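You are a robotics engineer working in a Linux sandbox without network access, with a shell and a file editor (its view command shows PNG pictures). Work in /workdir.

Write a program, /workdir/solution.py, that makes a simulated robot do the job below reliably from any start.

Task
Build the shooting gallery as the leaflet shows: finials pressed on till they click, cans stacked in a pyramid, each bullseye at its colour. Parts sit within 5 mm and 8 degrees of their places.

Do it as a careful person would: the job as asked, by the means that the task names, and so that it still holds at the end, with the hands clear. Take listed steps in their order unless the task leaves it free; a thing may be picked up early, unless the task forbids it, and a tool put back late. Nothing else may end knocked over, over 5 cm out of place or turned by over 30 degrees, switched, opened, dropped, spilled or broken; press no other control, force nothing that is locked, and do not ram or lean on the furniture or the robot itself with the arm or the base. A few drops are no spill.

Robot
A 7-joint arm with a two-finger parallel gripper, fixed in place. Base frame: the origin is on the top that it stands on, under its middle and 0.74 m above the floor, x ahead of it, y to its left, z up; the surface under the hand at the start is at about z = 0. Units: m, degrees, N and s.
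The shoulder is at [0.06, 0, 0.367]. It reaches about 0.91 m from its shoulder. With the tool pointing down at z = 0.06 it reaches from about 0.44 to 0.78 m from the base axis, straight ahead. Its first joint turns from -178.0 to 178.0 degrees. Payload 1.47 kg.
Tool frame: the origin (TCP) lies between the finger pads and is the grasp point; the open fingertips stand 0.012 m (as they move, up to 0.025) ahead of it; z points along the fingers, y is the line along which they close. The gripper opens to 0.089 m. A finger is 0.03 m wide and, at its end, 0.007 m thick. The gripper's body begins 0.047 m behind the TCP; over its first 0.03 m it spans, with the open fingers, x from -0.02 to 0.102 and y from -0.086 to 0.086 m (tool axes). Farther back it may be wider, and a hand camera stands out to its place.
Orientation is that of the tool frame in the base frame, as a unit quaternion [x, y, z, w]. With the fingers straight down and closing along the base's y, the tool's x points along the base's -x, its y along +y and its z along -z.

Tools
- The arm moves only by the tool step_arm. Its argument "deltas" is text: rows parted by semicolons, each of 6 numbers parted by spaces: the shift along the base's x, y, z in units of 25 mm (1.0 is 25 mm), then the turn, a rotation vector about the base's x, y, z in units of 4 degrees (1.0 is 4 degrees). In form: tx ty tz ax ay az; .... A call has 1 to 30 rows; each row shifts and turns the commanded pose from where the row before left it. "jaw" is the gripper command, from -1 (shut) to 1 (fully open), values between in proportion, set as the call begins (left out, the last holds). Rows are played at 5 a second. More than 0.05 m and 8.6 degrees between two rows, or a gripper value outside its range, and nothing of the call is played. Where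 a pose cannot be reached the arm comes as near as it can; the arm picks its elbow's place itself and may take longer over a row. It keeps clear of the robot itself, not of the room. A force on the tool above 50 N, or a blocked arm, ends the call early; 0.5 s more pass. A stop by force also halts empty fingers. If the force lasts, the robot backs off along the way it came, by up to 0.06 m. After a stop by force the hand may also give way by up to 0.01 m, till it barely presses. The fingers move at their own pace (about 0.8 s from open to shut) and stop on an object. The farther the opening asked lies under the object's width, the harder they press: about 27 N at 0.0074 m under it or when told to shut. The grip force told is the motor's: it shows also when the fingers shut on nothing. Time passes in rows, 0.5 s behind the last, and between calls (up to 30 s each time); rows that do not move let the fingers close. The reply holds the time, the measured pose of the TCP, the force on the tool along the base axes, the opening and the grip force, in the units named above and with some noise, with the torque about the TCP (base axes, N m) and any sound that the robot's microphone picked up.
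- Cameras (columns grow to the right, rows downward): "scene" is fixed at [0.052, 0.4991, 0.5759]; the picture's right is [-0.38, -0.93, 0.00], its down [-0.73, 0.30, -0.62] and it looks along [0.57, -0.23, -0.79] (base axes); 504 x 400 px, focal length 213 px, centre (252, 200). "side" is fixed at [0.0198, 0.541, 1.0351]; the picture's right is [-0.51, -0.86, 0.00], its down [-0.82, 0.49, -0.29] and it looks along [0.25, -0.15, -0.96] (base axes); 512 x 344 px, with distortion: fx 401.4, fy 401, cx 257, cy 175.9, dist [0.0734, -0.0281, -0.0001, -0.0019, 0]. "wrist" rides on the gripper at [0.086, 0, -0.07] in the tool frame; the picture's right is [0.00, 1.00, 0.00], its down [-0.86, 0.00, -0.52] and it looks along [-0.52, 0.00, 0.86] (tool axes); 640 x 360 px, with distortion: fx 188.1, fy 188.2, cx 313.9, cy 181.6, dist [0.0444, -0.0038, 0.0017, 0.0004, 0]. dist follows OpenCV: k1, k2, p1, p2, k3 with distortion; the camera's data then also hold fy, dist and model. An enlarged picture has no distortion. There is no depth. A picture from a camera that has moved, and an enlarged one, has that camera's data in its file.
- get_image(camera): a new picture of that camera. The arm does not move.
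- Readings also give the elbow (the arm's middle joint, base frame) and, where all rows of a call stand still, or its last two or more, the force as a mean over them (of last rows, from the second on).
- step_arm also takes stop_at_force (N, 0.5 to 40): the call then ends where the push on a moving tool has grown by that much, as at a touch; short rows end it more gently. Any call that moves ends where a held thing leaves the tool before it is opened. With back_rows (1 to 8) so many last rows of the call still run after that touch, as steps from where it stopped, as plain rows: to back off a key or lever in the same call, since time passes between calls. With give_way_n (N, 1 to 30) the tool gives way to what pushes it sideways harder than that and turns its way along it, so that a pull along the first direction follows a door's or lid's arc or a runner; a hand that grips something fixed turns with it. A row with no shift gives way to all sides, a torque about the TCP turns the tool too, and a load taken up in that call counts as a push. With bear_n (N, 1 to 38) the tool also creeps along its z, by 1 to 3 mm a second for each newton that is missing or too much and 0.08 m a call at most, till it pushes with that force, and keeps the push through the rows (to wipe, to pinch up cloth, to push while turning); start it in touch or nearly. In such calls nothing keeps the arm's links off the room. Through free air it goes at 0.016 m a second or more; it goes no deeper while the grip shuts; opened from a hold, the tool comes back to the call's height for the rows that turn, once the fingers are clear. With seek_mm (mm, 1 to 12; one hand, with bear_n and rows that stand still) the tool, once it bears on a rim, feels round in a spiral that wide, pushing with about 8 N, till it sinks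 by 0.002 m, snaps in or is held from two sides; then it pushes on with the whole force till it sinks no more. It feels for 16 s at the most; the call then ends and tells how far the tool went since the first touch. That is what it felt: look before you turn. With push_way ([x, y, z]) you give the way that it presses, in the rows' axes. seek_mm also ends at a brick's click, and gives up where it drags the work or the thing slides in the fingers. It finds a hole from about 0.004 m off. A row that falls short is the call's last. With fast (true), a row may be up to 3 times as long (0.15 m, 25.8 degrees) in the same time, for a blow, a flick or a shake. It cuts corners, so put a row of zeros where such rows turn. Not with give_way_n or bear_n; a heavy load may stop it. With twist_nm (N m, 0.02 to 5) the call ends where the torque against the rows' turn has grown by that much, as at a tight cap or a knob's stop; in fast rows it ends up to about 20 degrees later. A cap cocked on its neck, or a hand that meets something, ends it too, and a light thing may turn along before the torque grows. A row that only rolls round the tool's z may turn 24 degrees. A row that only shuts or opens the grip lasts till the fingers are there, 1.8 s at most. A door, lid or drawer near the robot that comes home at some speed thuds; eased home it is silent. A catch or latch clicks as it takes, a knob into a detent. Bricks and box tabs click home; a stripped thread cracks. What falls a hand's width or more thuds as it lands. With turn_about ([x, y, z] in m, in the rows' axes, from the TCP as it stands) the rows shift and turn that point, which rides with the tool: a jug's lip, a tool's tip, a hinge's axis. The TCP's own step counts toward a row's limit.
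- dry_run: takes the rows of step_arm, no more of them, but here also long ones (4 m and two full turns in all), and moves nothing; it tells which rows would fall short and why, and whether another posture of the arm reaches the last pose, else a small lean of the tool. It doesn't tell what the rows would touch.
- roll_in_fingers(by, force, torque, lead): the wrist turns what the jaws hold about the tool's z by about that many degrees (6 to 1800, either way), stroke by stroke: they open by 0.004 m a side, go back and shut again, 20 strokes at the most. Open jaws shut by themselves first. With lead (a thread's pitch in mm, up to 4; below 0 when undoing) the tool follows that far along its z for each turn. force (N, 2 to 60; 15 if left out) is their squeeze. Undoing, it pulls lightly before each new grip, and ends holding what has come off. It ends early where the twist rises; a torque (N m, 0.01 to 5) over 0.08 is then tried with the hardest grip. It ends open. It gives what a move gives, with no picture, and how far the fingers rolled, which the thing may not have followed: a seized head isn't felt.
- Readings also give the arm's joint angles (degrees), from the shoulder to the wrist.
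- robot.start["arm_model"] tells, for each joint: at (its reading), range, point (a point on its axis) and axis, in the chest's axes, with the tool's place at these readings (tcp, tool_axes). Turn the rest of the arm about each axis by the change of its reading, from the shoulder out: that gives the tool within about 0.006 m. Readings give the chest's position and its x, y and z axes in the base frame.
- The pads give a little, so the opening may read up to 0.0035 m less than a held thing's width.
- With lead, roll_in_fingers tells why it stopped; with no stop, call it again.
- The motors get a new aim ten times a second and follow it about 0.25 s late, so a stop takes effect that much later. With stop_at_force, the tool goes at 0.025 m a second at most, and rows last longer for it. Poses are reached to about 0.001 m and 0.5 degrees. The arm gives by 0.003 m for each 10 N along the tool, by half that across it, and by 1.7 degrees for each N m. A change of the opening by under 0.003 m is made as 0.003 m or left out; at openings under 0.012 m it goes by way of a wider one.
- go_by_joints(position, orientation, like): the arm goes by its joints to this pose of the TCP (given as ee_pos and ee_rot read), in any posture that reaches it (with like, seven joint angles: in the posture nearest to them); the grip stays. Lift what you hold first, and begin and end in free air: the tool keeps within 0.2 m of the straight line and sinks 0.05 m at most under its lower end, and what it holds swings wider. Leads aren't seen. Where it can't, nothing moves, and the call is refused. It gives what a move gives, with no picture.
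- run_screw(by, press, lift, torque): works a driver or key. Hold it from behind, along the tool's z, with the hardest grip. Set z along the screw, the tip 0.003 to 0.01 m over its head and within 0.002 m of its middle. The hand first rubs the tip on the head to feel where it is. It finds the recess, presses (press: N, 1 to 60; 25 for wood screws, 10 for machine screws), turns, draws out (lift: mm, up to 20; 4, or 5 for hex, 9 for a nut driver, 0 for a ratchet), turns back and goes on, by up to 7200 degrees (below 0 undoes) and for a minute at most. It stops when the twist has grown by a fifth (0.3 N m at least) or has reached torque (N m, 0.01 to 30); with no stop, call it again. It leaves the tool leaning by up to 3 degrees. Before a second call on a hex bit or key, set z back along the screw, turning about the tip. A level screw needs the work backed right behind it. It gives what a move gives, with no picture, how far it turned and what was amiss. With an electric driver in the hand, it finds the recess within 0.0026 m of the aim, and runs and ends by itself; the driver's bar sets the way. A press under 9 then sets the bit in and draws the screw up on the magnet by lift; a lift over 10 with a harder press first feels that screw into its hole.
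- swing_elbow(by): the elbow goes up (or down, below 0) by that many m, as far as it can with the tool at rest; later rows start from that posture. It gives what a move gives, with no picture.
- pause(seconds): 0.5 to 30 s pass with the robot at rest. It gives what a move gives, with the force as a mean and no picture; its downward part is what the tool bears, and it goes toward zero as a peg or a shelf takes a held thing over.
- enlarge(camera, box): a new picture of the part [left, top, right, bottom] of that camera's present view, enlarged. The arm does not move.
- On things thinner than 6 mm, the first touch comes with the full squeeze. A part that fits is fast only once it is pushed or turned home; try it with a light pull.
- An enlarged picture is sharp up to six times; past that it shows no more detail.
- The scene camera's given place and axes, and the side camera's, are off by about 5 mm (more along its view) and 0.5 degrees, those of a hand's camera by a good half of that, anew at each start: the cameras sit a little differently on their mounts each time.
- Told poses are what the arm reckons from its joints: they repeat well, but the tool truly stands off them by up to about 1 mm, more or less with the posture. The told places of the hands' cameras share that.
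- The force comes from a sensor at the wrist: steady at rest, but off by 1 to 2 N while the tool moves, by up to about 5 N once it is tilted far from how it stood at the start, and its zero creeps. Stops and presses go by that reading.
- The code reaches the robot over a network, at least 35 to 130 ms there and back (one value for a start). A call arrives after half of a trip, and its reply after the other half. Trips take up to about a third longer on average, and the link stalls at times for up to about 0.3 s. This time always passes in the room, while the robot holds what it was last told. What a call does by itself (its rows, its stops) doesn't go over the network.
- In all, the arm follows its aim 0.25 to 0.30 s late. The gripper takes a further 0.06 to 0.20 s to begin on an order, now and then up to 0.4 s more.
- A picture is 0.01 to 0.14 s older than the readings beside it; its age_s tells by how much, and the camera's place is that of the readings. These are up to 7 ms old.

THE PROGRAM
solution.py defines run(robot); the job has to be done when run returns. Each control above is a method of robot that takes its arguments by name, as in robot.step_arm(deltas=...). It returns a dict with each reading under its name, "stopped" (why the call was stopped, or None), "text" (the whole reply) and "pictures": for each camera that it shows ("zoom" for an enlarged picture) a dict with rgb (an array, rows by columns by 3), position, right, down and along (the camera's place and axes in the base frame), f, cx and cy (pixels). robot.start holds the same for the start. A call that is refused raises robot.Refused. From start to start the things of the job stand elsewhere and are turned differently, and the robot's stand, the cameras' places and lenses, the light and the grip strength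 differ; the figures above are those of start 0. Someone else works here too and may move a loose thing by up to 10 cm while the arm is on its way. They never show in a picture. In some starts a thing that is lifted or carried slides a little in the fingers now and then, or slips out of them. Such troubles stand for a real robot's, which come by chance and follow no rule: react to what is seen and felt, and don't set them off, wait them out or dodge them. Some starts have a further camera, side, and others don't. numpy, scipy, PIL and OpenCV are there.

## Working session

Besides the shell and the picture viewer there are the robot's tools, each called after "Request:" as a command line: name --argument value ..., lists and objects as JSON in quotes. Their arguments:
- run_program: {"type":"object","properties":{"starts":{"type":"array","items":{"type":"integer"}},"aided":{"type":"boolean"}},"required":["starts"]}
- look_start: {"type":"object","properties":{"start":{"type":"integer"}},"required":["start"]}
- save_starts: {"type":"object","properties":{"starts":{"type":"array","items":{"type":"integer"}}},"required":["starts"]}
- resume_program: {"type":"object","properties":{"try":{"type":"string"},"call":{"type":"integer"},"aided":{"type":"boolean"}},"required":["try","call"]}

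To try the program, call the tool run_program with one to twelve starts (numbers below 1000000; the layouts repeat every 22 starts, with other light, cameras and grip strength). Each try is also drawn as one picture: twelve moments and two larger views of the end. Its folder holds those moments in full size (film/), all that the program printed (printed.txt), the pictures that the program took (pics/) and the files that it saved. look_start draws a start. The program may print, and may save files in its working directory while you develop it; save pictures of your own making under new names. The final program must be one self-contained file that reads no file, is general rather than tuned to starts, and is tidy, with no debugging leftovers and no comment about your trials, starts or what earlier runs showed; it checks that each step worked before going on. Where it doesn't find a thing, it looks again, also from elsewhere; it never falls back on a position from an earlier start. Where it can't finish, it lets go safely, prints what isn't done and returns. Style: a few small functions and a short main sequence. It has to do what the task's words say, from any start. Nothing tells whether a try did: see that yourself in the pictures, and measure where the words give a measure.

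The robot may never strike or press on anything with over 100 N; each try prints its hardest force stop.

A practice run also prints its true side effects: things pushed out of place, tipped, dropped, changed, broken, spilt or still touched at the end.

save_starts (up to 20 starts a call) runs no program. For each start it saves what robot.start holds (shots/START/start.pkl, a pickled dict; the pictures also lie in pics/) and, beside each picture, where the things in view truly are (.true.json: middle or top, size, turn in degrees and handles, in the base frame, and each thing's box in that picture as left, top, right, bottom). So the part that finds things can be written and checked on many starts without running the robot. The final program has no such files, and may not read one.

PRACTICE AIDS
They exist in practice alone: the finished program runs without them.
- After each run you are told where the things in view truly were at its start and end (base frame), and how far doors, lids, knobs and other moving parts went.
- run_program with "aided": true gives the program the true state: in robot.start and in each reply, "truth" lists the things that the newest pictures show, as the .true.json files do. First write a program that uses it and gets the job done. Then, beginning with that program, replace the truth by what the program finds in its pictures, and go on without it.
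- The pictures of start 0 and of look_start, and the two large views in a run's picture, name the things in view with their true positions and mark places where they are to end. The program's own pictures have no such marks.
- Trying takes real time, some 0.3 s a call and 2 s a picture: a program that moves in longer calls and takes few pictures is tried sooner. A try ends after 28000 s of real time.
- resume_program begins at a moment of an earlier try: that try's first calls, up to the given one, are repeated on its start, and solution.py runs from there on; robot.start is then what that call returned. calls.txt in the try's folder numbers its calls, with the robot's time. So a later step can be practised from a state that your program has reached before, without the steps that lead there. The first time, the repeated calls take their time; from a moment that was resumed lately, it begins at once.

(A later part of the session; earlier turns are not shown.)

Request:
run_program --starts '[77,70,71,66,86,67,73,79]'

```text
start 77: the program ran to its end; ended at 2998 s after 1555 calls; force stops 0; side effects: none; picture: runs/027_start77/film.png
truly, at the start (base frame, m): grooved post middle [0.423, 0.605, 0.086], turned -90.0 degrees; grooved post middle [0.423, 0.185, 0.086], turned 90.0 degrees; green back slat middle [0.41, 0.395, 0.029], turned -90.0 degrees; teal back slat middle [0.313, 0.73, 0.029], turned 0.0 degrees; blue back slat middle [0.45, 0.395, 0.029], turned -90.0 degrees; red roof beam middle [0.313, 0.06, 0.017], turned 0.0 degrees; yellow bullseye middle [0.223, 0.67, 0.043], turned -90.0 degrees; red bullseye middle [0.323, 0.598, 0.043], turned -90.0 degrees; blue bullseye middle [0.323, 0.67, 0.043], turned -90.0 degrees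; green bullseye middle [0.223, 0.598, 0.043], turned -90.0 degrees; orange toy can middle [0.368, 0.199, 0.025], turned -94.0 degrees; orange toy can middle [0.32, 0.165, 0.025], turned 46.0 degrees; orange toy can middle [0.275, 0.213, 0.025], turned -141.0 degrees; orange toy can middle [0.293, 0.104, 0.025], turned 72.0 degrees; orange toy can middle [0.208, 0.192, 0.025], turned -90.0 degrees; orange toy can middle [0.208, 0.126, 0.025], turned -90.0 degrees
truly, at the end (base frame, m): grooved post middle [0.342, 0.276, 0.089], turned 90.0 degrees; grooved post middle [0.342, 0.516, 0.089], turned -90.0 degrees; green back slat middle [0.342, 0.396, 0.047], turned -90.0 degrees; teal back slat middle [0.343, 0.394, 0.083], turned 90.0 degrees; blue back slat middle [0.342, 0.394, 0.119], turned -90.0 degrees; red roof beam middle [0.342, 0.396, 0.145], turned 90.0 degrees; yellow bullseye middle [0.223, 0.67, 0.043], turned -90.0 degrees; red bullseye middle [0.323, 0.598, 0.043], turned -90.0 degrees; blue bullseye middle [0.323, 0.67, 0.043], turned -90.0 degrees; green bullseye middle [0.223, 0.598, 0.043], turned -90.0 degrees; orange toy can middle [0.368, 0.199, 0.025], turned -94.0 degrees; orange toy can middle [0.32, 0.165, 0.025], turned 46.0 degrees; orange toy can middle [0.275, 0.213, 0.025], turned -141.0 degrees; orange toy can middle [0.293, 0.104, 0.025], turned 72.0 degrees; orange toy can middle [0.208, 0.192, 0.025], turned -90.0 degrees; orange toy can middle [0.208, 0.126, 0.025], turned -90.0 degrees
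[265] Trouble with the white finial: the arm was stopped in row 15: the arm was blocked (arm near the robot's body)
[344] Trouble with the white finial: the arm was stopped in row 3: the arm was blocked (arm near the robot's body)
[436] Trouble: test drop finial [-306. -182.  183.   23.  106. -110.]
[436] Trouble with the white finial: test
[568] Trouble with the white finial: the arm was stopped in row 16: the held thing left the tool
[773] Trouble with the white finial: none was found
[865] Trouble with the white finial: none was found
[957] Trouble with the white finial: none was found
[1047] Trouble with the white finial: none was found
[1155] Trouble with the white finial: none was found
[1244] Trouble with the white finial: none was found
[1349] Trouble with the white finial: none was found
[1452] Trouble with the white finial: none was found
[1554] Trouble with the white finial: none was found
[1555] Not done: white finial, orange can, orange can, orange can, orange can, orange can, orange can, yellow bullseye, red bullseye, blue bullseye, green bullseye
calls 1555 pictures 527 real s 2780

start 70: the program ran to its end; ended at 3683 s after 2000 calls; force stops 0; side effects: gal can0 on the floor; picture: runs/027_start70/film.png
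truly, at the start (base frame, m): grooved post middle [0.605, -0.373, 0.086], turned -180.0 degrees; grooved post middle [0.185, -0.373, 0.086], turned 0.0 degrees; green back slat middle [0.395, -0.36, 0.029], turned 180.0 degrees; teal back slat middle [0.73, -0.263, 0.029], turned -90.0 degrees; blue back slat middle [0.395, -0.4, 0.029], turned 180.0 degrees; red roof beam middle [0.06, -0.263, 0.017], turned -90.0 degrees; yellow bullseye middle [0.67, -0.173, 0.043], turned 180.0 degrees; red bullseye middle [0.598, -0.273, 0.043], turned 180.0 degrees; blue bullseye middle [0.67, -0.273, 0.043], turned 180.0 degrees; green bullseye middle [0.598, -0.173, 0.043], turned 180.0 degrees; orange toy can middle [0.18, -0.318, 0.025], turned 58.0 degrees; orange toy can middle [0.121, -0.348, 0.025], turned -93.0 degrees; orange toy can middle [0.192, -0.228, 0.025], turned 180.0 degrees; orange toy can middle [0.126, -0.228, 0.025], turned 180.0 degrees; orange toy can middle [0.192, -0.158, 0.025], turned 180.0 degrees; orange toy can middle [0.126, -0.158, 0.025], turned 180.0 degrees
truly, at the end (base frame, m): grooved post middle [0.515, -0.292, 0.089], turned 180.0 degrees; grooved post middle [0.275, -0.292, 0.089], turned 0.0 degrees; green back slat middle [0.395, -0.293, 0.047], turned -180.0 degrees; teal back slat middle [0.396, -0.292, 0.083], turned 0.0 degrees; blue back slat middle [0.395, -0.292, 0.119], turned -180.0 degrees; red roof beam middle [0.395, -0.292, 0.145], turned 0.0 degrees; yellow bullseye middle [0.67, -0.173, 0.043], turned -180.0 degrees; red bullseye middle [0.598, -0.273, 0.043], turned -180.0 degrees; blue bullseye middle [0.67, -0.273, 0.043], turned -180.0 degrees; green bullseye middle [0.598, -0.173, 0.043], turned -180.0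 degrees; orange toy can middle [0.905, 0.28, -0.727], turned 37.0 degrees; orange toy can middle [0.41, -0.237, 0.089], turned 38.0 degrees; orange toy can middle [0.365, -0.236, 0.061], turned -20.0 degrees; orange toy can middle [0.423, -0.236, 0.061], turned -40.0 degrees; orange toy can middle [0.395, -0.237, 0.061], turned -139.0 degrees; orange toy can middle [0.38, -0.237, 0.089], turned -62.0 degrees
[400] Trouble: test drop can [ 68.  37. 187.  -2.  41. -53.]
[400] Trouble with the orange can: test
[589] Trouble with the orange can: it is not where it should be
[802] Trouble with the orange can: none was found
[946] Trouble with the orange can: none was found
[1099] Trouble with the orange can: none was found
[1247] Trouble with the orange can: none was found
[1396] Trouble with the orange can: none was found
[1542] Trouble with the orange can: none was found
[1690] Trouble with the orange can: none was found
[1842] Trouble with the orange can: none was found
[1990] Trouble with the orange can: none was found
[2000] Not done: orange can, yellow bullseye, red bullseye, blue bullseye, green bullseye
calls 2000 pictures 728 real s 2868

start 71: the program ran to its end; ended at 4445 s after 2387 calls; force stops 0; side effects: none; picture: runs/027_start71/film.png
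truly, at the start (base frame, m): grooved post middle [0.366, 0.232, 0.086], turned -45.0 degrees; grooved post middle [0.663, -0.065, 0.086], turned 135.0 degrees; green back slat middle [0.506, 0.074, 0.029], turned -45.0 degrees; teal back slat middle [0.2, 0.243, 0.029], turned 45.0 degrees; blue back slat middle [0.534, 0.103, 0.029], turned -45.0 degrees; red roof beam middle [0.674, -0.231, 0.017], turned 45.0 degrees; yellow bullseye middle [0.179, 0.136, 0.043], turned -45.0 degrees; red bullseye middle [0.301, 0.156, 0.043], turned -45.0 degrees; blue bullseye middle [0.25, 0.207, 0.043], turned -45.0 degrees; green bullseye middle [0.23, 0.086, 0.043], turned -45.0 degrees; orange toy can middle [0.605, -0.113, 0.025], turned -45.0 degrees; orange toy can middle [0.68, -0.163, 0.025], turned -4.0 degrees; orange toy can middle [0.556, -0.163, 0.025], turned -45.0 degrees; orange toy can middle [0.618, -0.209, 0.025], turned 122.0 degrees; orange toy can middle [0.506, -0.212, 0.025], turned -45.0 degrees; orange toy can middle [0.553, -0.259, 0.025], turned -45.0 degrees
truly, at the end (base frame, m): grooved post middle [0.373, 0.111, 0.089], turned -45.0 degrees; grooved post middle [0.542, -0.059, 0.089], turned 135.0 degrees; green back slat middle [0.457, 0.026, 0.047], turned -45.0 degrees; teal back slat middle [0.458, 0.025, 0.083], turned -45.0 degrees; blue back slat middle [0.458, 0.026, 0.119], turned -45.0 degrees; red roof beam middle [0.458, 0.026, 0.145], turned -45.0 degrees; yellow bullseye middle [0.253, 0.122, 0.014], turned -66.0 degrees; red bullseye middle [0.301, 0.156, 0.043], turned -45.0 degrees; blue bullseye middle [0.252, 0.21, 0.043], turned -45.0 degrees; green bullseye middle [0.232, 0.088, 0.043], turned -45.0 degrees;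 orange toy can middle [0.438, -0.034, 0.061], turned 147.0 degrees; orange toy can middle [0.418, -0.014, 0.117], turned 56.0 degrees; orange toy can middle [0.397, 0.008, 0.061], turned 15.0 degrees; orange toy can middle [0.428, -0.024, 0.089], turned -9.0 degrees; orange toy can middle [0.418, -0.013, 0.061], turned -16.0 degrees; orange toy can middle [0.408, -0.004, 0.089], turned 25.0 degrees
[315] Trouble: test drop finial [-245.   86.  182.   -0.    0.   60.]
[315] Trouble with the white finial: test
[519] Trouble with the orange can: it is not where it should be
[782] Trouble: test drop bullseye [-225.  -68.   78.    4.    8.  129.]
[782] Trouble with the yellow bullseye: test
[976] Trouble with the yellow bullseye: none was found
[1107] Trouble with the yellow bullseye: none was found
[1273] Trouble with the yellow bullseye: none was found
[1441] Trouble with the yellow bullseye: none was found
[1698] Trouble with the yellow bullseye: there is no way to grip it
[1972] Trouble with the yellow bullseye: there is no way to grip it
[2102] Trouble with the yellow bullseye: there is no way to drag it clear
[2376] Trouble with the yellow bullseye: there is no way to grip it
[2387] Not done: yellow bullseye, red bullseye, blue bullseye, green bullseye
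calls 2387 pictures 702 real s 3086

start 66: the program ran to its end; ended at 1911 s after 1081 calls; force stops 0; side effects: none; picture: runs/027_start66/film.png
truly, at the start (base frame, m): grooved post middle [0.423, 0.605, 0.086], turned -90.0 degrees; grooved post middle [0.423, 0.185, 0.086], turned 90.0 degrees; green back slat middle [0.41, 0.395, 0.029], turned -90.0 degrees; teal back slat middle [0.313, 0.73, 0.029], turned 0.0 degrees; blue back slat middle [0.45, 0.395, 0.029], turned -90.0 degrees; red roof beam middle [0.313, 0.06, 0.017], turned 0.0 degrees; yellow bullseye middle [0.223, 0.67, 0.043], turned -90.0 degrees; red bullseye middle [0.323, 0.598, 0.043], turned -90.0 degrees; blue bullseye middle [0.323, 0.67, 0.043], turned -90.0 degrees; green bullseye middle [0.223, 0.598, 0.043], turned -90.0 degrees; orange toy can middle [0.334, 0.203, 0.025], turned -13.0 degrees; orange toy can middle [0.342, 0.104, 0.025], turned -89.0 degrees; orange toy can middle [0.258, 0.217, 0.025], turned 163.0 degrees; orange toy can middle [0.278, 0.126, 0.025], turned -90.0 degrees; orange toy can middle [0.208, 0.192, 0.025], turned -90.0 degrees; orange toy can middle [0.208, 0.126, 0.025], turned -90.0 degrees
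truly, at the end (base frame, m): grooved post middle [0.342, 0.515, 0.089], turned -90.0 degrees; grooved post middle [0.342, 0.275, 0.089], turned 90.0 degrees; green back slat middle [0.342, 0.395, 0.047], turned -90.0 degrees; teal back slat middle [0.342, 0.395, 0.083], turned 90.0 degrees; blue back slat middle [0.342, 0.396, 0.119], turned -90.0 degrees; red roof beam middle [0.342, 0.395, 0.145], turned 90.0 degrees; yellow bullseye middle [0.235, 0.485, 0.046], turned -90.0 degrees; red bullseye middle [0.236, 0.424, 0.046], turned -90.0 degrees; blue bullseye middle [0.236, 0.365, 0.046], turned -89.0 degrees; green bullseye middle [0.236, 0.305, 0.046], turned -90.0 degrees; orange toy can middle [0.286, 0.394, 0.061], turned 138.0 degrees; orange toy can middle [0.286, 0.394, 0.117], turned -109.0 degrees; orange toy can middle [0.286, 0.366, 0.061], turned -127.0 degrees; orange toy can middle [0.286, 0.379, 0.089], turned 50.0 degrees; orange toy can middle [0.286, 0.424, 0.061], turned -49.0 degrees; orange toy can middle [0.286, 0.408, 0.089], turned -1.0 degrees
[241] Trouble: test drop finial [-246.   96.  182.   -0.   -0. -180.]
[241] Trouble with the white finial: test
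[375] Trouble: test drop finial [ 40. 130. 123.   0.   0.  90.]
[375] Trouble with the white finial: test
[636] Trouble: test drop bullseye [-203.  -60.   79.    0.   -0.   -0.]
[636] Trouble with the yellow bullseye: test
[806] Trouble: test drop bullseye [-202.   35.   78.    0.   -0.    0.]
[806] Trouble with the red bullseye: test
[964] Trouble: test drop bullseye [-275.   36.   78.    0.    0.   -0.]
[964] Trouble with the blue bullseye: test
[1081] The shooting gallery is built.
calls 1081 pictures 252 real s 1433

start 86: the program ran to its end; ended at 3430 s after 1835 calls; force stops 0; side effects: none; picture: runs/027_start86/film.png
truly, at the start (base frame, m): grooved post middle [0.605, -0.373, 0.086], turned -180.0 degrees; grooved post middle [0.185, -0.373, 0.086], turned 0.0 degrees; green back slat middle [0.395, -0.36, 0.029], turned 180.0 degrees; teal back slat middle [0.73, -0.263, 0.029], turned -90.0 degrees; blue back slat middle [0.395, -0.4, 0.029], turned 180.0 degrees; red roof beam middle [0.057, -0.381, 0.017], turned 94.0 degrees; yellow bullseye middle [0.67, -0.173, 0.043], turned 180.0 degrees; red bullseye middle [0.598, -0.273, 0.043], turned 180.0 degrees; blue bullseye middle [0.67, -0.273, 0.043], turned 180.0 degrees; green bullseye middle [0.598, -0.173, 0.043], turned 180.0 degrees; orange toy can middle [0.192, -0.298, 0.025], turned 180.0 degrees; orange toy can middle [0.126, -0.298, 0.025], turned 180.0 degrees; orange toy can middle [0.192, -0.228, 0.025], turned 180.0 degrees; orange toy can middle [0.126, -0.228, 0.025], turned 180.0 degrees; orange toy can middle [0.192, -0.158, 0.025], turned 180.0 degrees; orange toy can middle [0.126, -0.158, 0.025], turned 180.0 degrees
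truly, at the end (base frame, m): grooved post middle [0.515, -0.292, 0.089], turned -180.0 degrees; grooved post middle [0.275, -0.292, 0.089], turned 0.0 degrees; green back slat middle [0.395, -0.293, 0.047], turned -180.0 degrees; teal back slat middle [0.395, -0.292, 0.083], turned 0.0 degrees; blue back slat middle [0.395, -0.292, 0.119], turned -180.0 degrees; red roof beam middle [0.396, -0.292, 0.145], turned 180.0 degrees; yellow bullseye middle [0.485, -0.187, 0.046], turned -180.0 degrees; red bullseye middle [0.425, -0.186, 0.046], turned -180.0 degrees; blue bullseye middle [0.365, -0.187, 0.046], turned 0.0 degrees; green bullseye middle [0.305, -0.186, 0.046], turned -180.0 degrees; orange toy can middle [0.394, -0.236, 0.061], turned -40.0 degrees; orange toy can middle [0.408, -0.237, 0.089], turned -61.0 degrees; orange toy can middle [0.366, -0.237, 0.061], turned -19.0 degrees; orange toy can middle [0.38, -0.237, 0.089], turned -40.0 degrees; orange toy can middle [0.423, -0.236, 0.061], turned -139.0 degrees; orange toy can middle [0.396, -0.239, 0.117], turned 169.0 degrees
[258] Trouble: test drop finial [-272.   74.  182.    0.    0.   25.]
[258] Trouble with the white finial: test
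[350] Trouble: test drop finial [235. 141. 182.  -0.  -0.  31.]
[350] Trouble with the white finial: test
[456] Trouble with the white finial: none was found
[555] Trouble with the white finial: there is no way to grip it
[677] Trouble with the white finial: none was found
[785] Trouble with the white finial: none was found
[881] Trouble with the white finial: none was found
[988] Trouble with the white finial: none was found
[1048] Trouble with the white finial: the arm was stopped in row 24: the held thing left the tool
[1301] Trouble: test drop bullseye [-275.  -65.   48.   -0.    0.    0.]
[1301] Trouble with the yellow bullseye: test
[1392] Trouble: test drop bullseye [-109.  -11.   78.   -0.    0.    0.]
[1392] Trouble with the red bullseye: test
[1512] Trouble: test drop bullseye [-25. -36.  78.  -0.  -0.  -0.]
[1512] Trouble with the blue bullseye: test
[1564] Trouble with the blue bullseye: there is no way to grip it
[1740] Trouble: test drop bullseye [-203.  -65.   78.   -0.   -0.    0.]
[1740] Trouble with the green bullseye: test
[1835] The shooting gallery is built.
calls 1835 pictures 542 real s 2838

start 67: the program ran to its end; ended at 2676 s after 1599 calls; force stops 0; side effects: none; picture: runs/027_start67/film.png
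truly, at the start (base frame, m): grooved post middle [0.605, -0.373, 0.086], turned -180.0 degrees; grooved post middle [0.185, -0.373, 0.086], turned 0.0 degrees; green back slat middle [0.395, -0.36, 0.029], turned 180.0 degrees; teal back slat middle [0.73, -0.263, 0.029], turned -90.0 degrees; blue back slat middle [0.395, -0.4, 0.029], turned 180.0 degrees; red roof beam middle [0.06, -0.263, 0.017], turned -90.0 degrees; yellow bullseye middle [0.67, -0.173, 0.043], turned 180.0 degrees; red bullseye middle [0.598, -0.273, 0.043], turned 180.0 degrees; blue bullseye middle [0.67, -0.273, 0.043], turned 180.0 degrees; green bullseye middle [0.598, -0.173, 0.043], turned 180.0 degrees; orange toy can middle [0.219, -0.304, 0.025], turned 104.0 degrees; orange toy can middle [0.144, -0.311, 0.025], turned -109.0 degrees; orange toy can middle [0.192, -0.228, 0.025], turned 180.0 degrees; orange toy can middle [0.126, -0.228, 0.025], turned 180.0 degrees; orange toy can middle [0.192, -0.158, 0.025], turned 180.0 degrees; orange toy can middle [0.126, -0.158, 0.025], turned 180.0 degrees
truly, at the end (base frame, m): grooved post middle [0.515, -0.292, 0.089], turned -180.0 degrees; grooved post middle [0.275, -0.292, 0.089], turned 0.0 degrees; green back slat middle [0.395, -0.292, 0.047], turned 180.0 degrees; teal back slat middle [0.395, -0.292, 0.083], turned 0.0 degrees; blue back slat middle [0.395, -0.292, 0.119], turned -180.0 degrees; red roof beam middle [0.396, -0.292, 0.145], turned 0.0 degrees; yellow bullseye middle [0.485, -0.186, 0.046], turned -180.0 degrees; red bullseye middle [0.425, -0.186, 0.046], turned 180.0 degrees; blue bullseye middle [0.358, -0.14, 0.022], turned -78.0 degrees; green bullseye middle [0.598, -0.173, 0.043], turned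 180.0 degrees; orange toy can middle [0.366, -0.237, 0.061], turned -26.0 degrees; orange toy can middle [0.381, -0.236, 0.089], turned -129.0 degrees; orange toy can middle [0.395, -0.237, 0.061], turned -30.0 degrees; orange toy can middle [0.409, -0.236, 0.089], turned -80.0 degrees; orange toy can middle [0.424, -0.236, 0.061], turned -140.0 degrees; orange toy can middle [0.395, -0.235, 0.117], turned 160.0 degrees
[489] Trouble: test drop bullseye [-275.  -65.   19.    0.   -0.    1.]
[489] Trouble with the yellow bullseye: test
[583] Trouble: test drop bullseye [-202.   35.   48.   -0.    0.    0.]
[583] Trouble with the red bullseye: test
[674] Trouble: test drop bullseye [  3. -44.  78.  -0.  -0.  -0.]
[674] Trouble with the blue bullseye: test
[800] Trouble with the blue bullseye: none was found
[912] Trouble with the blue bullseye: none was found
[1025] Trouble with the blue bullseye: none was found
[1137] Trouble with the blue bullseye: none was found
[1250] Trouble with the blue bullseye: none was found
[1362] Trouble with the blue bullseye: none was found
[1474] Trouble with the blue bullseye: none was found
[1586] Trouble with the blue bullseye: none was found
[1599] Not done: blue bullseye, green bullseye
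calls 1599 pictures 544 real s 1841

start 73: the program ran to its end; ended at 3106 s after 1925 calls; force stops 0; side effects: none; picture: runs/027_start73/film.png
truly, at the start (base frame, m): grooved post middle [0.655, -0.373, 0.086], turned -180.0 degrees; grooved post middle [0.235, -0.373, 0.086], turned 0.0 degrees; green back slat middle [0.445, -0.36, 0.029], turned 180.0 degrees; teal back slat middle [0.78, -0.263, 0.029], turned -90.0 degrees; blue back slat middle [0.445, -0.4, 0.029], turned 180.0 degrees; red roof beam middle [0.11, -0.263, 0.017], turned -90.0 degrees; yellow bullseye middle [0.72, -0.173, 0.043], turned 180.0 degrees; red bullseye middle [0.648, -0.273, 0.043], turned 180.0 degrees; blue bullseye middle [0.72, -0.273, 0.043], turned 180.0 degrees; green bullseye middle [0.648, -0.173, 0.043], turned 180.0 degrees; orange toy can middle [0.242, -0.298, 0.025], turned 180.0 degrees; orange toy can middle [0.188, -0.313, 0.025], turned 92.0 degrees; orange toy can middle [0.242, -0.228, 0.025], turned 180.0 degrees; orange toy can middle [0.171, -0.254, 0.025], turned -136.0 degrees; orange toy can middle [0.242, -0.158, 0.025], turned 180.0 degrees; orange toy can middle [0.176, -0.158, 0.025], turned 180.0 degrees
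truly, at the end (base frame, m): grooved post middle [0.565, -0.292, 0.089], turned -180.0 degrees; grooved post middle [0.325, -0.292, 0.089], turned 0.0 degrees; green back slat middle [0.445, -0.291, 0.047], turned -180.0 degrees; teal back slat middle [0.445, -0.292, 0.083], turned 0.0 degrees; blue back slat middle [0.445, -0.292, 0.119], turned -180.0 degrees; red roof beam middle [0.445, -0.292, 0.145], turned 0.0 degrees; yellow bullseye middle [0.535, -0.186, 0.046], turned -180.0 degrees; red bullseye middle [0.475, -0.186, 0.046], turned -180.0 degrees; blue bullseye middle [0.415, -0.185, 0.046], turned -179.0 degrees; green bullseye middle [0.529, -0.125, 0.014], turned -177.0 degrees; orange toy can middle [0.446, -0.236, 0.061], turned 10.0 degrees; orange toy can middle [0.431, -0.235, 0.089], turned 72.0 degrees; orange toy can middle [0.415, -0.237, 0.061], turned -20.0 degrees; orange toy can middle [0.459, -0.236, 0.089], turned -35.0 degrees; orange toy can middle [0.474, -0.235, 0.061], turned -140.0 degrees; orange toy can middle [0.445, -0.235, 0.117], turned 165.0 degrees
[455] Trouble: test drop can [269. -80.  62.   0.  -0.  40.]
[455] Trouble with the orange can: test
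[544] Trouble: test drop bullseye [-274.  -65.   48.    0.   -0.    1.]
[544] Trouble with the yellow bullseye: test
[637] Trouble: test drop bullseye [-111.  -12.   78.   -0.    0.    0.]
[637] Trouble with the red bullseye: test
[775] Trouble: test drop bullseye [-85. -60.  78.  -0.  -0.   0.]
[775] Trouble with the green bullseye: test
[926] Trouble with the green bullseye: none was found
[1063] Trouble with the green bullseye: none was found
[1210] Trouble with the green bullseye: none was found
[1348] Trouble with the green bullseye: none was found
[1497] Trouble with the green bullseye: none was found
[1634] Trouble with the green bullseye: none was found
[1775] Trouble with the green bullseye: none was found
[1911] Trouble with the green bullseye: none was found
[1925] Not done: green bullseye
calls 1925 pictures 687 real s 2195

start 79: the program ran to its end; ended at 3094 s after 1750 calls; force stops 0; side effects: none; picture: runs/027_start79/film.png
truly, at the start (base frame, m): grooved post middle [0.555, -0.423, 0.086], turned -180.0 degrees; grooved post middle [0.135, -0.423, 0.086], turned 0.0 degrees; green back slat middle [0.345, -0.41, 0.029], turned -180.0 degrees; teal back slat middle [0.68, -0.313, 0.029], turned -90.0 degrees; blue back slat middle [0.345, -0.45, 0.029], turned -180.0 degrees; red roof beam middle [0.01, -0.313, 0.017], turned -90.0 degrees; yellow bullseye middle [0.62, -0.223, 0.043], turned -180.0 degrees; red bullseye middle [0.548, -0.323, 0.043], turned -180.0 degrees; blue bullseye middle [0.62, -0.323, 0.043], turned -180.0 degrees; green bullseye middle [0.548, -0.223, 0.043], turned -180.0 degrees; orange toy can middle [0.142, -0.348, 0.025], turned -180.0 degrees; orange toy can middle [0.056, -0.323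, 0.025], turned -67.0 degrees; orange toy can middle [0.156, -0.253, 0.025], turned -54.0 degrees; orange toy can middle [0.076, -0.278, 0.025], turned -180.0 degrees; orange toy can middle [0.142, -0.208, 0.025], turned -180.0 degrees; orange toy can middle [0.076, -0.208, 0.025], turned -180.0 degrees
truly, at the end (base frame, m): grooved post middle [0.465, -0.342, 0.089], turned -180.0 degrees; grooved post middle [0.225, -0.342, 0.089], turned 0.0 degrees; green back slat middle [0.345, -0.342, 0.047], turned 180.0 degrees; teal back slat middle [0.345, -0.342, 0.083], turned 0.0 degrees; blue back slat middle [0.344, -0.342, 0.119], turned -180.0 degrees; red roof beam middle [0.345, -0.343, 0.145], turned 0.0 degrees; yellow bullseye middle [0.435, -0.236, 0.046], turned 180.0 degrees; red bullseye middle [0.375, -0.236, 0.046], turned -180.0 degrees; blue bullseye middle [0.315, -0.236, 0.046], turned 0.0 degrees; green bullseye middle [0.255, -0.236, 0.046], turned -180.0 degrees; orange toy can middle [0.345, -0.286, 0.061], turned -50.0 degrees; orange toy can middle [0.346, -0.286, 0.117], turned -67.0 degrees; orange toy can middle [0.316, -0.287, 0.061], turned 14.0 degrees; orange toy can middle [0.331, -0.286, 0.089], turned -110.0 degrees; orange toy can middle [0.374, -0.286, 0.061], turned -49.0 degrees; orange toy can middle [0.359, -0.287, 0.089], turned -71.0 degrees
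[377] Trouble with the orange can: the arm was stopped in row 6: the held thing left the tool
[607] Trouble: test drop bullseye [-232.  -61.   78.    0.   -0.    0.]
[607] Trouble with the yellow bullseye: test
[723] Trouble with the yellow bullseye: it is not where it should be
[857] Trouble: test drop bullseye [-83. -26.  78.   0.   0.  -0.]
[857] Trouble with the red bullseye: test
[952] Trouble: test drop bullseye [-152.   -0.   93.   -0.   -0.  107.]
[952] Trouble with the blue bullseye: test
[1046] Trouble with the blue bullseye: there is no way to grip it
[1237] Trouble with the blue bullseye: there is no way to grip it
[1379] Trouble with the blue bullseye: there is no way to grip it
[1527] Trouble with the blue bullseye: there is no way to grip it
[1750] The shooting gallery is built.
calls 1750 pictures 528 real s 2278
```

```bash
cd /workdir && ls && wc -l src/*.py && ls -d runs/027* && grep -l "leant on" runs/027*/log.txt
```

```text
ba.py
build.py
cache
cal0.npy
data
dev_tail.py
dv.py
ed.py
geo.py
lg.sh
lib0.py
mo.py
mont.py
ov.py
pics
pk.py
rp.py
runs
shots
solution.py
src
src_v1
src_v2
src_v3
src_v4
src_v5
start0
t.py
t10.py
t11.py
t12.py
t13.py
t14.py
t15.py
t16.py
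t17.py
t18.py
t19.py
t2.py
t20.py
t21.py
t22.py
t23.py
t24.py
t25.py
t26.py
t27.py
t28.py
t29.py
t3.py
t30.py
t31.py
t32.py
t33.py
t34.py
t35.py
t36.py
t37.py
t38.py
t39.py
t4.py
t40.py
t41.py
t5.py
t6.py
t7.py
t8.py
t9.py
top.py
tr.py
v
x
  165 src/a_geometry.py
  217 src/b_vision.py
  285 src/c_kit.py
  204 src/d_arm.py
  112 src/e_setup.py
  143 src/g_search.py
  189 src/h_bench.py
  258 src/i_plan.py
  232 src/j_steps.py
   33 src/z_main.py
 1838 total
runs/027_start66
runs/027_start67
runs/027_start70
runs/027_start71
runs/027_start73
runs/027_start77
runs/027_start79
runs/027_start86
```

```bash
cd /workdir && cat src/i_plan.py
```

```text
# ---------------------------------------------------------------- choosing a grip

HOVER, SLACK, LONGEST_DROP = 35, 12, 10


@dataclass(eq=False)
class Plan:
    """A way to carry a part to a seat.

    pick:  the hand's pose as it closes
    grip:  its pose on the part from then on
    drop:  how far above the seat the part is let go
    slack: how much wider than the part the jaws are before the pick
    gape:  how much wider they open at the seat
    """
    cost: float
    part: Part
    pick: np.ndarray
    grip: np.ndarray
    seat: Seat
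    drop: float
    slack: float = SLACK
    gape: float = 4

    @property
    def width(self):
        return self.part.kind.width(self.grip)


def release_opening(width, gape=4):
    return max(width + gape, 13)


def way_out(hand):
    """The direction in which the hand leaves a part: upward, or along the fingers if these lie level."""
    return hand[:3, 2] if tilt(hand) > 70 else np.array([0, 0, 1])


def reach_cost(arm, hand):
    """How awkward a pose of the hand is for the arm."""
    spare, swing = min(arm.spare(at(z=rise) @ hand) for rise in (0, 60)), abs(arm.swing(hand))
    if spare < 0 or swing > 158:
        return np.inf
    straight = np.clip((20 - arm.bend(hand)) / 7, 0, 4) if tilt(hand) > 20 else 0
    return 2 * np.exp(-spare / 12) + (swing / 135) ** 6 + swing / 900 + (tilt(hand) / 65) ** 4 + straight


def room_cost(arm, hand, width, opening, solids, limit):
    """How tight it is for the hand to come down to a pose, and whether its camera's sight is blocked."""
    clouds = hand_cloud(round(width)), hand_cloud(round(opening))
    if min(clearance(apply(hand, points), GROUND, radii) for points, radii in clouds) < 0.8:
        return np.inf
    way = way_out(hand)
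    line = np.linspace(apply(hand, MOUNT[:3, 3]) + HOVER * way, hand[:3, 3] + 20 * way, 25)
    (points, radii), gap, blind = clouds[1], arm.forearm_gap(hand, solids), 2.5 * (clearance(line, solids) < 6)
    for rise in (0, 12, 25, 45, 70, 110):
        if gap >= 1 and blind + 6 * np.exp(-gap / 2) < limit:
            gap = min(gap, clearance(apply(hand, points) + rise * way, solids, radii))
    return blind + 6 * np.exp(-gap / 2) if gap >= 1 else np.inf


def best_hand(bench, part, hands, width, opening, limit):
    """The cost and the number of the best of these hand poses, if it costs less than the limit."""
    solids, best = bench.solids(part), (limit, None)
    for cost, number in sorted((reach_cost(bench.arm, hand), n) for n, hand in enumerate(hands)):
        if cost < best[0]:
            cost += room_cost(bench.arm, hands[number], width, opening, solids, best[0] - cost)
            best = (cost, number) if cost < best[0] else best
    return best


@lru_cache
def grip_options(kind, rest):
    """The grips on a part: cost, slack, the pose as it is made, and the pose once the part lies square in the jaws.

    Askew jaws stay higher, to keep off the ground, but on a wide, flat part they go deeper, to catch both its edges.
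    """
    options = []
    for (tips, cost), roll, slack in product(rest.grips, rest.rolls, (SLACK, SLACK / 2)):
        width = kind.width(inv(rest.pose) @ tips)
        hand = tips @ at(z=-finger_rise(width))
        lever = -width / 2 if width > 30 else (width + slack) / 2
        askew = moved(hand, [0, 0, abs(np.radians(roll)) * lever, roll, 0, 0])
        options.append((cost + (abs(roll) + SLACK - slack) / 2.5, slack, inv(rest.pose) @ askew, inv(rest.pose) @ hand))
    return sorted(options, key=lambda option: option[0])


def releases(kind, grip, seats, longest_drop):
    """The seats with the hand poses at which the part can be let go there, raised if the fingers need it."""
    hands = seats[0].pose @ np.array(kind.turns) @ grip
    found, floor = [], ground(seats[0].pose[:3, 3])
    for number in np.flatnonzero((np.abs(hands[:, 2, 1]) < 0.02) & (hands[:, 2, 2] > 0.42)):
        fingers = apply(hands[number], hand_cloud(round(kind.width(grip)))[0])
        drop = max(0, floor + 1.5 - fingers[:, 2].min()) if longest_drop else 0
        found += [(seat, drop, seat.pose @ kind.turns[number] @ grip) for seat in seats if drop <= longest_drop]
    return found


def choose_grip(bench, part, pose, seats, longest_drop=0):
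    """The best plan that takes the part from this pose to one of the seats, or None."""
    kind, plan, limit, starts = part.kind, None, 14, part.kind.alike(pose)
    for cost, slack, askew, grip in grip_options(kind, kind.rest(pose)):
        if cost >= limit or not seats:
            break
        picks = [start @ askew for start in starts]
        ends = releases(kind, grip, seats, longest_drop) if any(bench.arm.spare(pick) >= 0 for pick in picks) else []
        if not ends:
            continue
        width, cost, picks = kind.width(grip), cost + min(drop for _, drop, _ in ends) / 5, bench.untried(picks)
        first, pick = best_hand(bench, part, picks, width, width + slack, limit - cost)
        if pick is None:
            continue
        hands = [at(z=drop) @ hand for _, drop, hand in ends]
        second, end = best_hand(bench, part, hands, width, release_opening(width), limit - cost - first)
        if end is not None:
            (seat, drop, hand), limit = ends[end], cost + first + second
            plan = Plan(limit, part, picks[pick], inv(seat.pose) @ hand, seat, drop, slack)
    return plan


def spaced(points, gap):
    """The points without those that lie near an earlier one."""
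    chosen = []
    for point in points:
        if all(norm(point - other) > gap for other in chosen):
            chosen.append(point)
    return chosen


def stopovers(bench, part, rest):
    """Free places, on the mat or in front of it, at which the part could rest this way for a moment."""
    spots = corners(range(-300, 301, 20), [-175, *range(-90, 141, 20)], [0])
    spots[:, 2], solids = ground(spots), bench.solids(part, but=[TABLE, MAT])
    room = np.min([solid.distance(spots + [0, 0, 8]) for solid in solids], axis=0)
    costs = [norm(spot - part.pose[:3, 3]) / 500 - min(gap, 45) / 20 + abs(norm((spot - bench.arm.shoulder)[:2]) - 480) / 300
             for spot, gap in zip(spots, room)]
    poses = [at(*spot) @ turn(z=yaw) @ rest.pose
             for spot in spaced(spots[np.argsort(costs)], 70)[:6] for yaw in range(0, 360, 45)[:len(rest.yaws)]]
    return [Seat(part.kind, part.colour, pose) for pose, cloud in zip(poses, map(part.kind.cloud, poses))
            if clearance(cloud, solids) > 8 and np.ptp(ground(cloud)) == 0]


def next_move(bench, part, pose, seat):
    """A plan that takes the part to its seat, or else tips it nearer to upright at a stopover.

    A slat that lies flat is laid across the posts, where its faces can be reached.
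    """
    plan, rests = choose_grip(bench, part, pose, [seat]), part.kind.rests
    if part.kind is SLAT:
        return plan or choose_grip(bench, part, pose, [Seat(SLAT, part.colour, ACROSS_POSTS)])
    for rest in rests[:rests.index(part.kind.rest(pose))] if part.kind is not BULLSEYE else ():
        plan = plan or choose_grip(bench, part, pose, stopovers(bench, part, rest), LONGEST_DROP)
    return plan


def fetch_plan(bench, part):
    """A plan that brings a part to a stopover, as upright as can be done with ease."""
    rests = part.kind.rests[:part.kind.rests.index(part.kind.rest(part.pose)) + 1]
    plans = [plan for rest in rests if (plan := choose_grip(bench, part, part.pose, stopovers(bench, part, rest), LONGEST_DROP))]
    if not plans:
        raise NoRoom("there is no way to grip it")
    return min(plans, key=lambda plan: max(plan.cost, 9))


def make_plan(bench, seat):
    """A plan for the nearest part that suits the seat, or for the one that bars the way to a stray finial.

    If need be, the part is first moved to where it is handier.
    """
    near = [*bench.strays(), seat][0].pose[:3, 3]
    parts = sorted(bench.loose(seat.kind, seat.colour), key=lambda part: norm(part.pose[:3, 3] - near))
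    if not parts:
        raise Trouble("none was found")
    for part in parts:
        plan = next_move(bench, part, part.pose, seat)
        if plan:
            return plan
    for part in parts:
        spots, limit = stopovers(bench, part, part.kind.rest(part.pose)), 7
        while plan := choose_grip(bench, part, part.pose, spots):
            onward, limit = next_move(bench, part, plan.seat.pose, seat), limit + 0.25
            if onward and onward.cost < limit:
                return plan
            spots.remove(plan.seat)
    raise NoRoom("there is no way to grip it")


def pinch_options(cloud):
    """Yields the costs, hand poses and widths of grips across a long part, however it is rolled."""
    for yaw, shift, lean, roll in product(ANY_WAY, range(-105, 106, 15), (-25, 0, 25), range(-30, 31, 10)):
        frame = axis_frame(cloud) @ turn(z=yaw) @ at(shift) @ turn(x=roll) @ turn(y=lean)
        x, y, z = coordinates(frame, cloud)
        y, z = y[np.abs(x) < 8], z[np.abs(x) < 8]
        for bite in (10, 5, 2.5) if x.min() < -12 and x.max() > 12 else ():
            low = min(z[y < y.min() + 0.7].max(), z[y > y.max() - 0.7].max()) - bite - finger_rise(np.ptp(y))
            yield abs(shift) / 60 + abs(lean) / 40 + abs(roll) / 20 + 8 / bite, frame @ at(0, y.min() + np.ptp(y) / 2, low), np.ptp(y)


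def pinch_plan(bench, part):
    """A plan that takes a long part just as it lies, and lets it topple flat at a stopover."""
    kind, cloud, limit, picks = part.kind, part.kind.cloud(part.pose), 14, []
    for cost, hand, width in sorted(pinch_options(cloud), key=lambda option: option[0]) if kind in LONG else ():
        if cost < limit:
            room, number = best_hand(bench, part, bench.untried([hand]), width, width + SLACK, limit - cost)
            limit, picks = (limit, picks) if number is None else (cost + room, [hand])
    poses = [kind.stance(spot.pose) @ at(z=38) @ turn(x=roll) @ inv(axis_frame(cloud)) @ part.pose
             for spot in stopovers(bench, part, kind.rests[-1]) for roll in (-30, 30)]
    for pick in picks:
        grip = inv(part.pose) @ pick
        _, number = best_hand(bench, part, [pose @ grip for pose in poses], kind.width(grip), kind.width(grip) + 40, 14)
        if number is not None:
            return Plan(limit, part, pick, grip, Seat(kind, part.colour, poses[number]), 0, gape=40)
    raise NoRoom("there is no way to grip it")


def drag_shifts(bench, part):
    """Straight ways on which a part could slide, those that end with the most room round it first."""
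    cloud, costs = part.kind.cloud(part.pose), {}
    frame = levelled(axis_frame(cloud))
    walls = [solid for solid in bench.solids(part, but=()) if solid.bounds[1][2] > cloud[:, 2].min() + 3]
    for yaw in range(0, 360, 15):
        for run in range(15, 240, 15):
            end = frame @ turn(z=yaw) @ at(run)
            shift = end[:3, 3] - frame[:3, 3]
            gaps = np.min([solid.distance(cloud[::3] + shift) for solid in walls], axis=0)
            if gaps.min() < -2.5 or ground(end[:3, 3]) < ground(frame[:3, 3]) or abs(end[1, 3]) > 300:
                break
            costs[tuple(shift)] = run / 25 - gaps.clip(0, 45).mean() - min(bench.arm.spare(end), 40) / 5
    return spaced(np.array(sorted(costs, key=costs.get)), 25)


def drag_plan(bench, part):
    """The hand's first and last pose as its shut fingertips drag a part to where it can be gripped."""
    kind, cloud, rest, hands = part.kind, part.kind.cloud(part.pose), part.kind.rest(part.pose), []
    along = coordinates(levelled(axis_frame(cloud)), cloud)[0]
    for strip in filter(len, (cloud[np.abs(along - offset) < 5] for offset in range(-90, 91, 45))):
        top = at(*strip[strip[:, 2] > strip[:, 2].max() - 5].mean(0))
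        hands += [top @ turn(z=yaw) @ turn(y=lean) @ at(-PAD * np.sign(lean))
                  for yaw in range(0, 360, 30) for lean in (0, -15, 15, -35, 35, -55, 55)]
    solids, spots, ways = bench.solids(part), stopovers(bench, part, rest), []

    def cost(hand):
        return reach_cost(bench.arm, hand) + room_cost(bench.arm, hand, 0, 0, solids, 14) + tilt(hand) / 20

    hands = list(takewhile(lambda hand: cost(hand) < 14, sorted(hands, key=cost)))[:30]
    for shift in drag_shifts(bench, part)[:12]:
        steps = [at(*step) for step in np.linspace(0 * shift, shift, 7)[1:]]
        hand = next((hand for hand in hands if all(cost(step @ hand) < 14 for step in steps)), None)
        if hand is not None:
            ways.append((hand, at(*shift) @ hand))
            end = at(*shift) @ levelled(kind.stance(part.pose))
            end[2, 3] = ground(end[:3, 3])
            if choose_grip(bench, part, end @ rest.pose, spots):
                return ways[-1]
    if not ways:
        raise NoRoom("there is no way to drag it clear")
    return ways[0]
```

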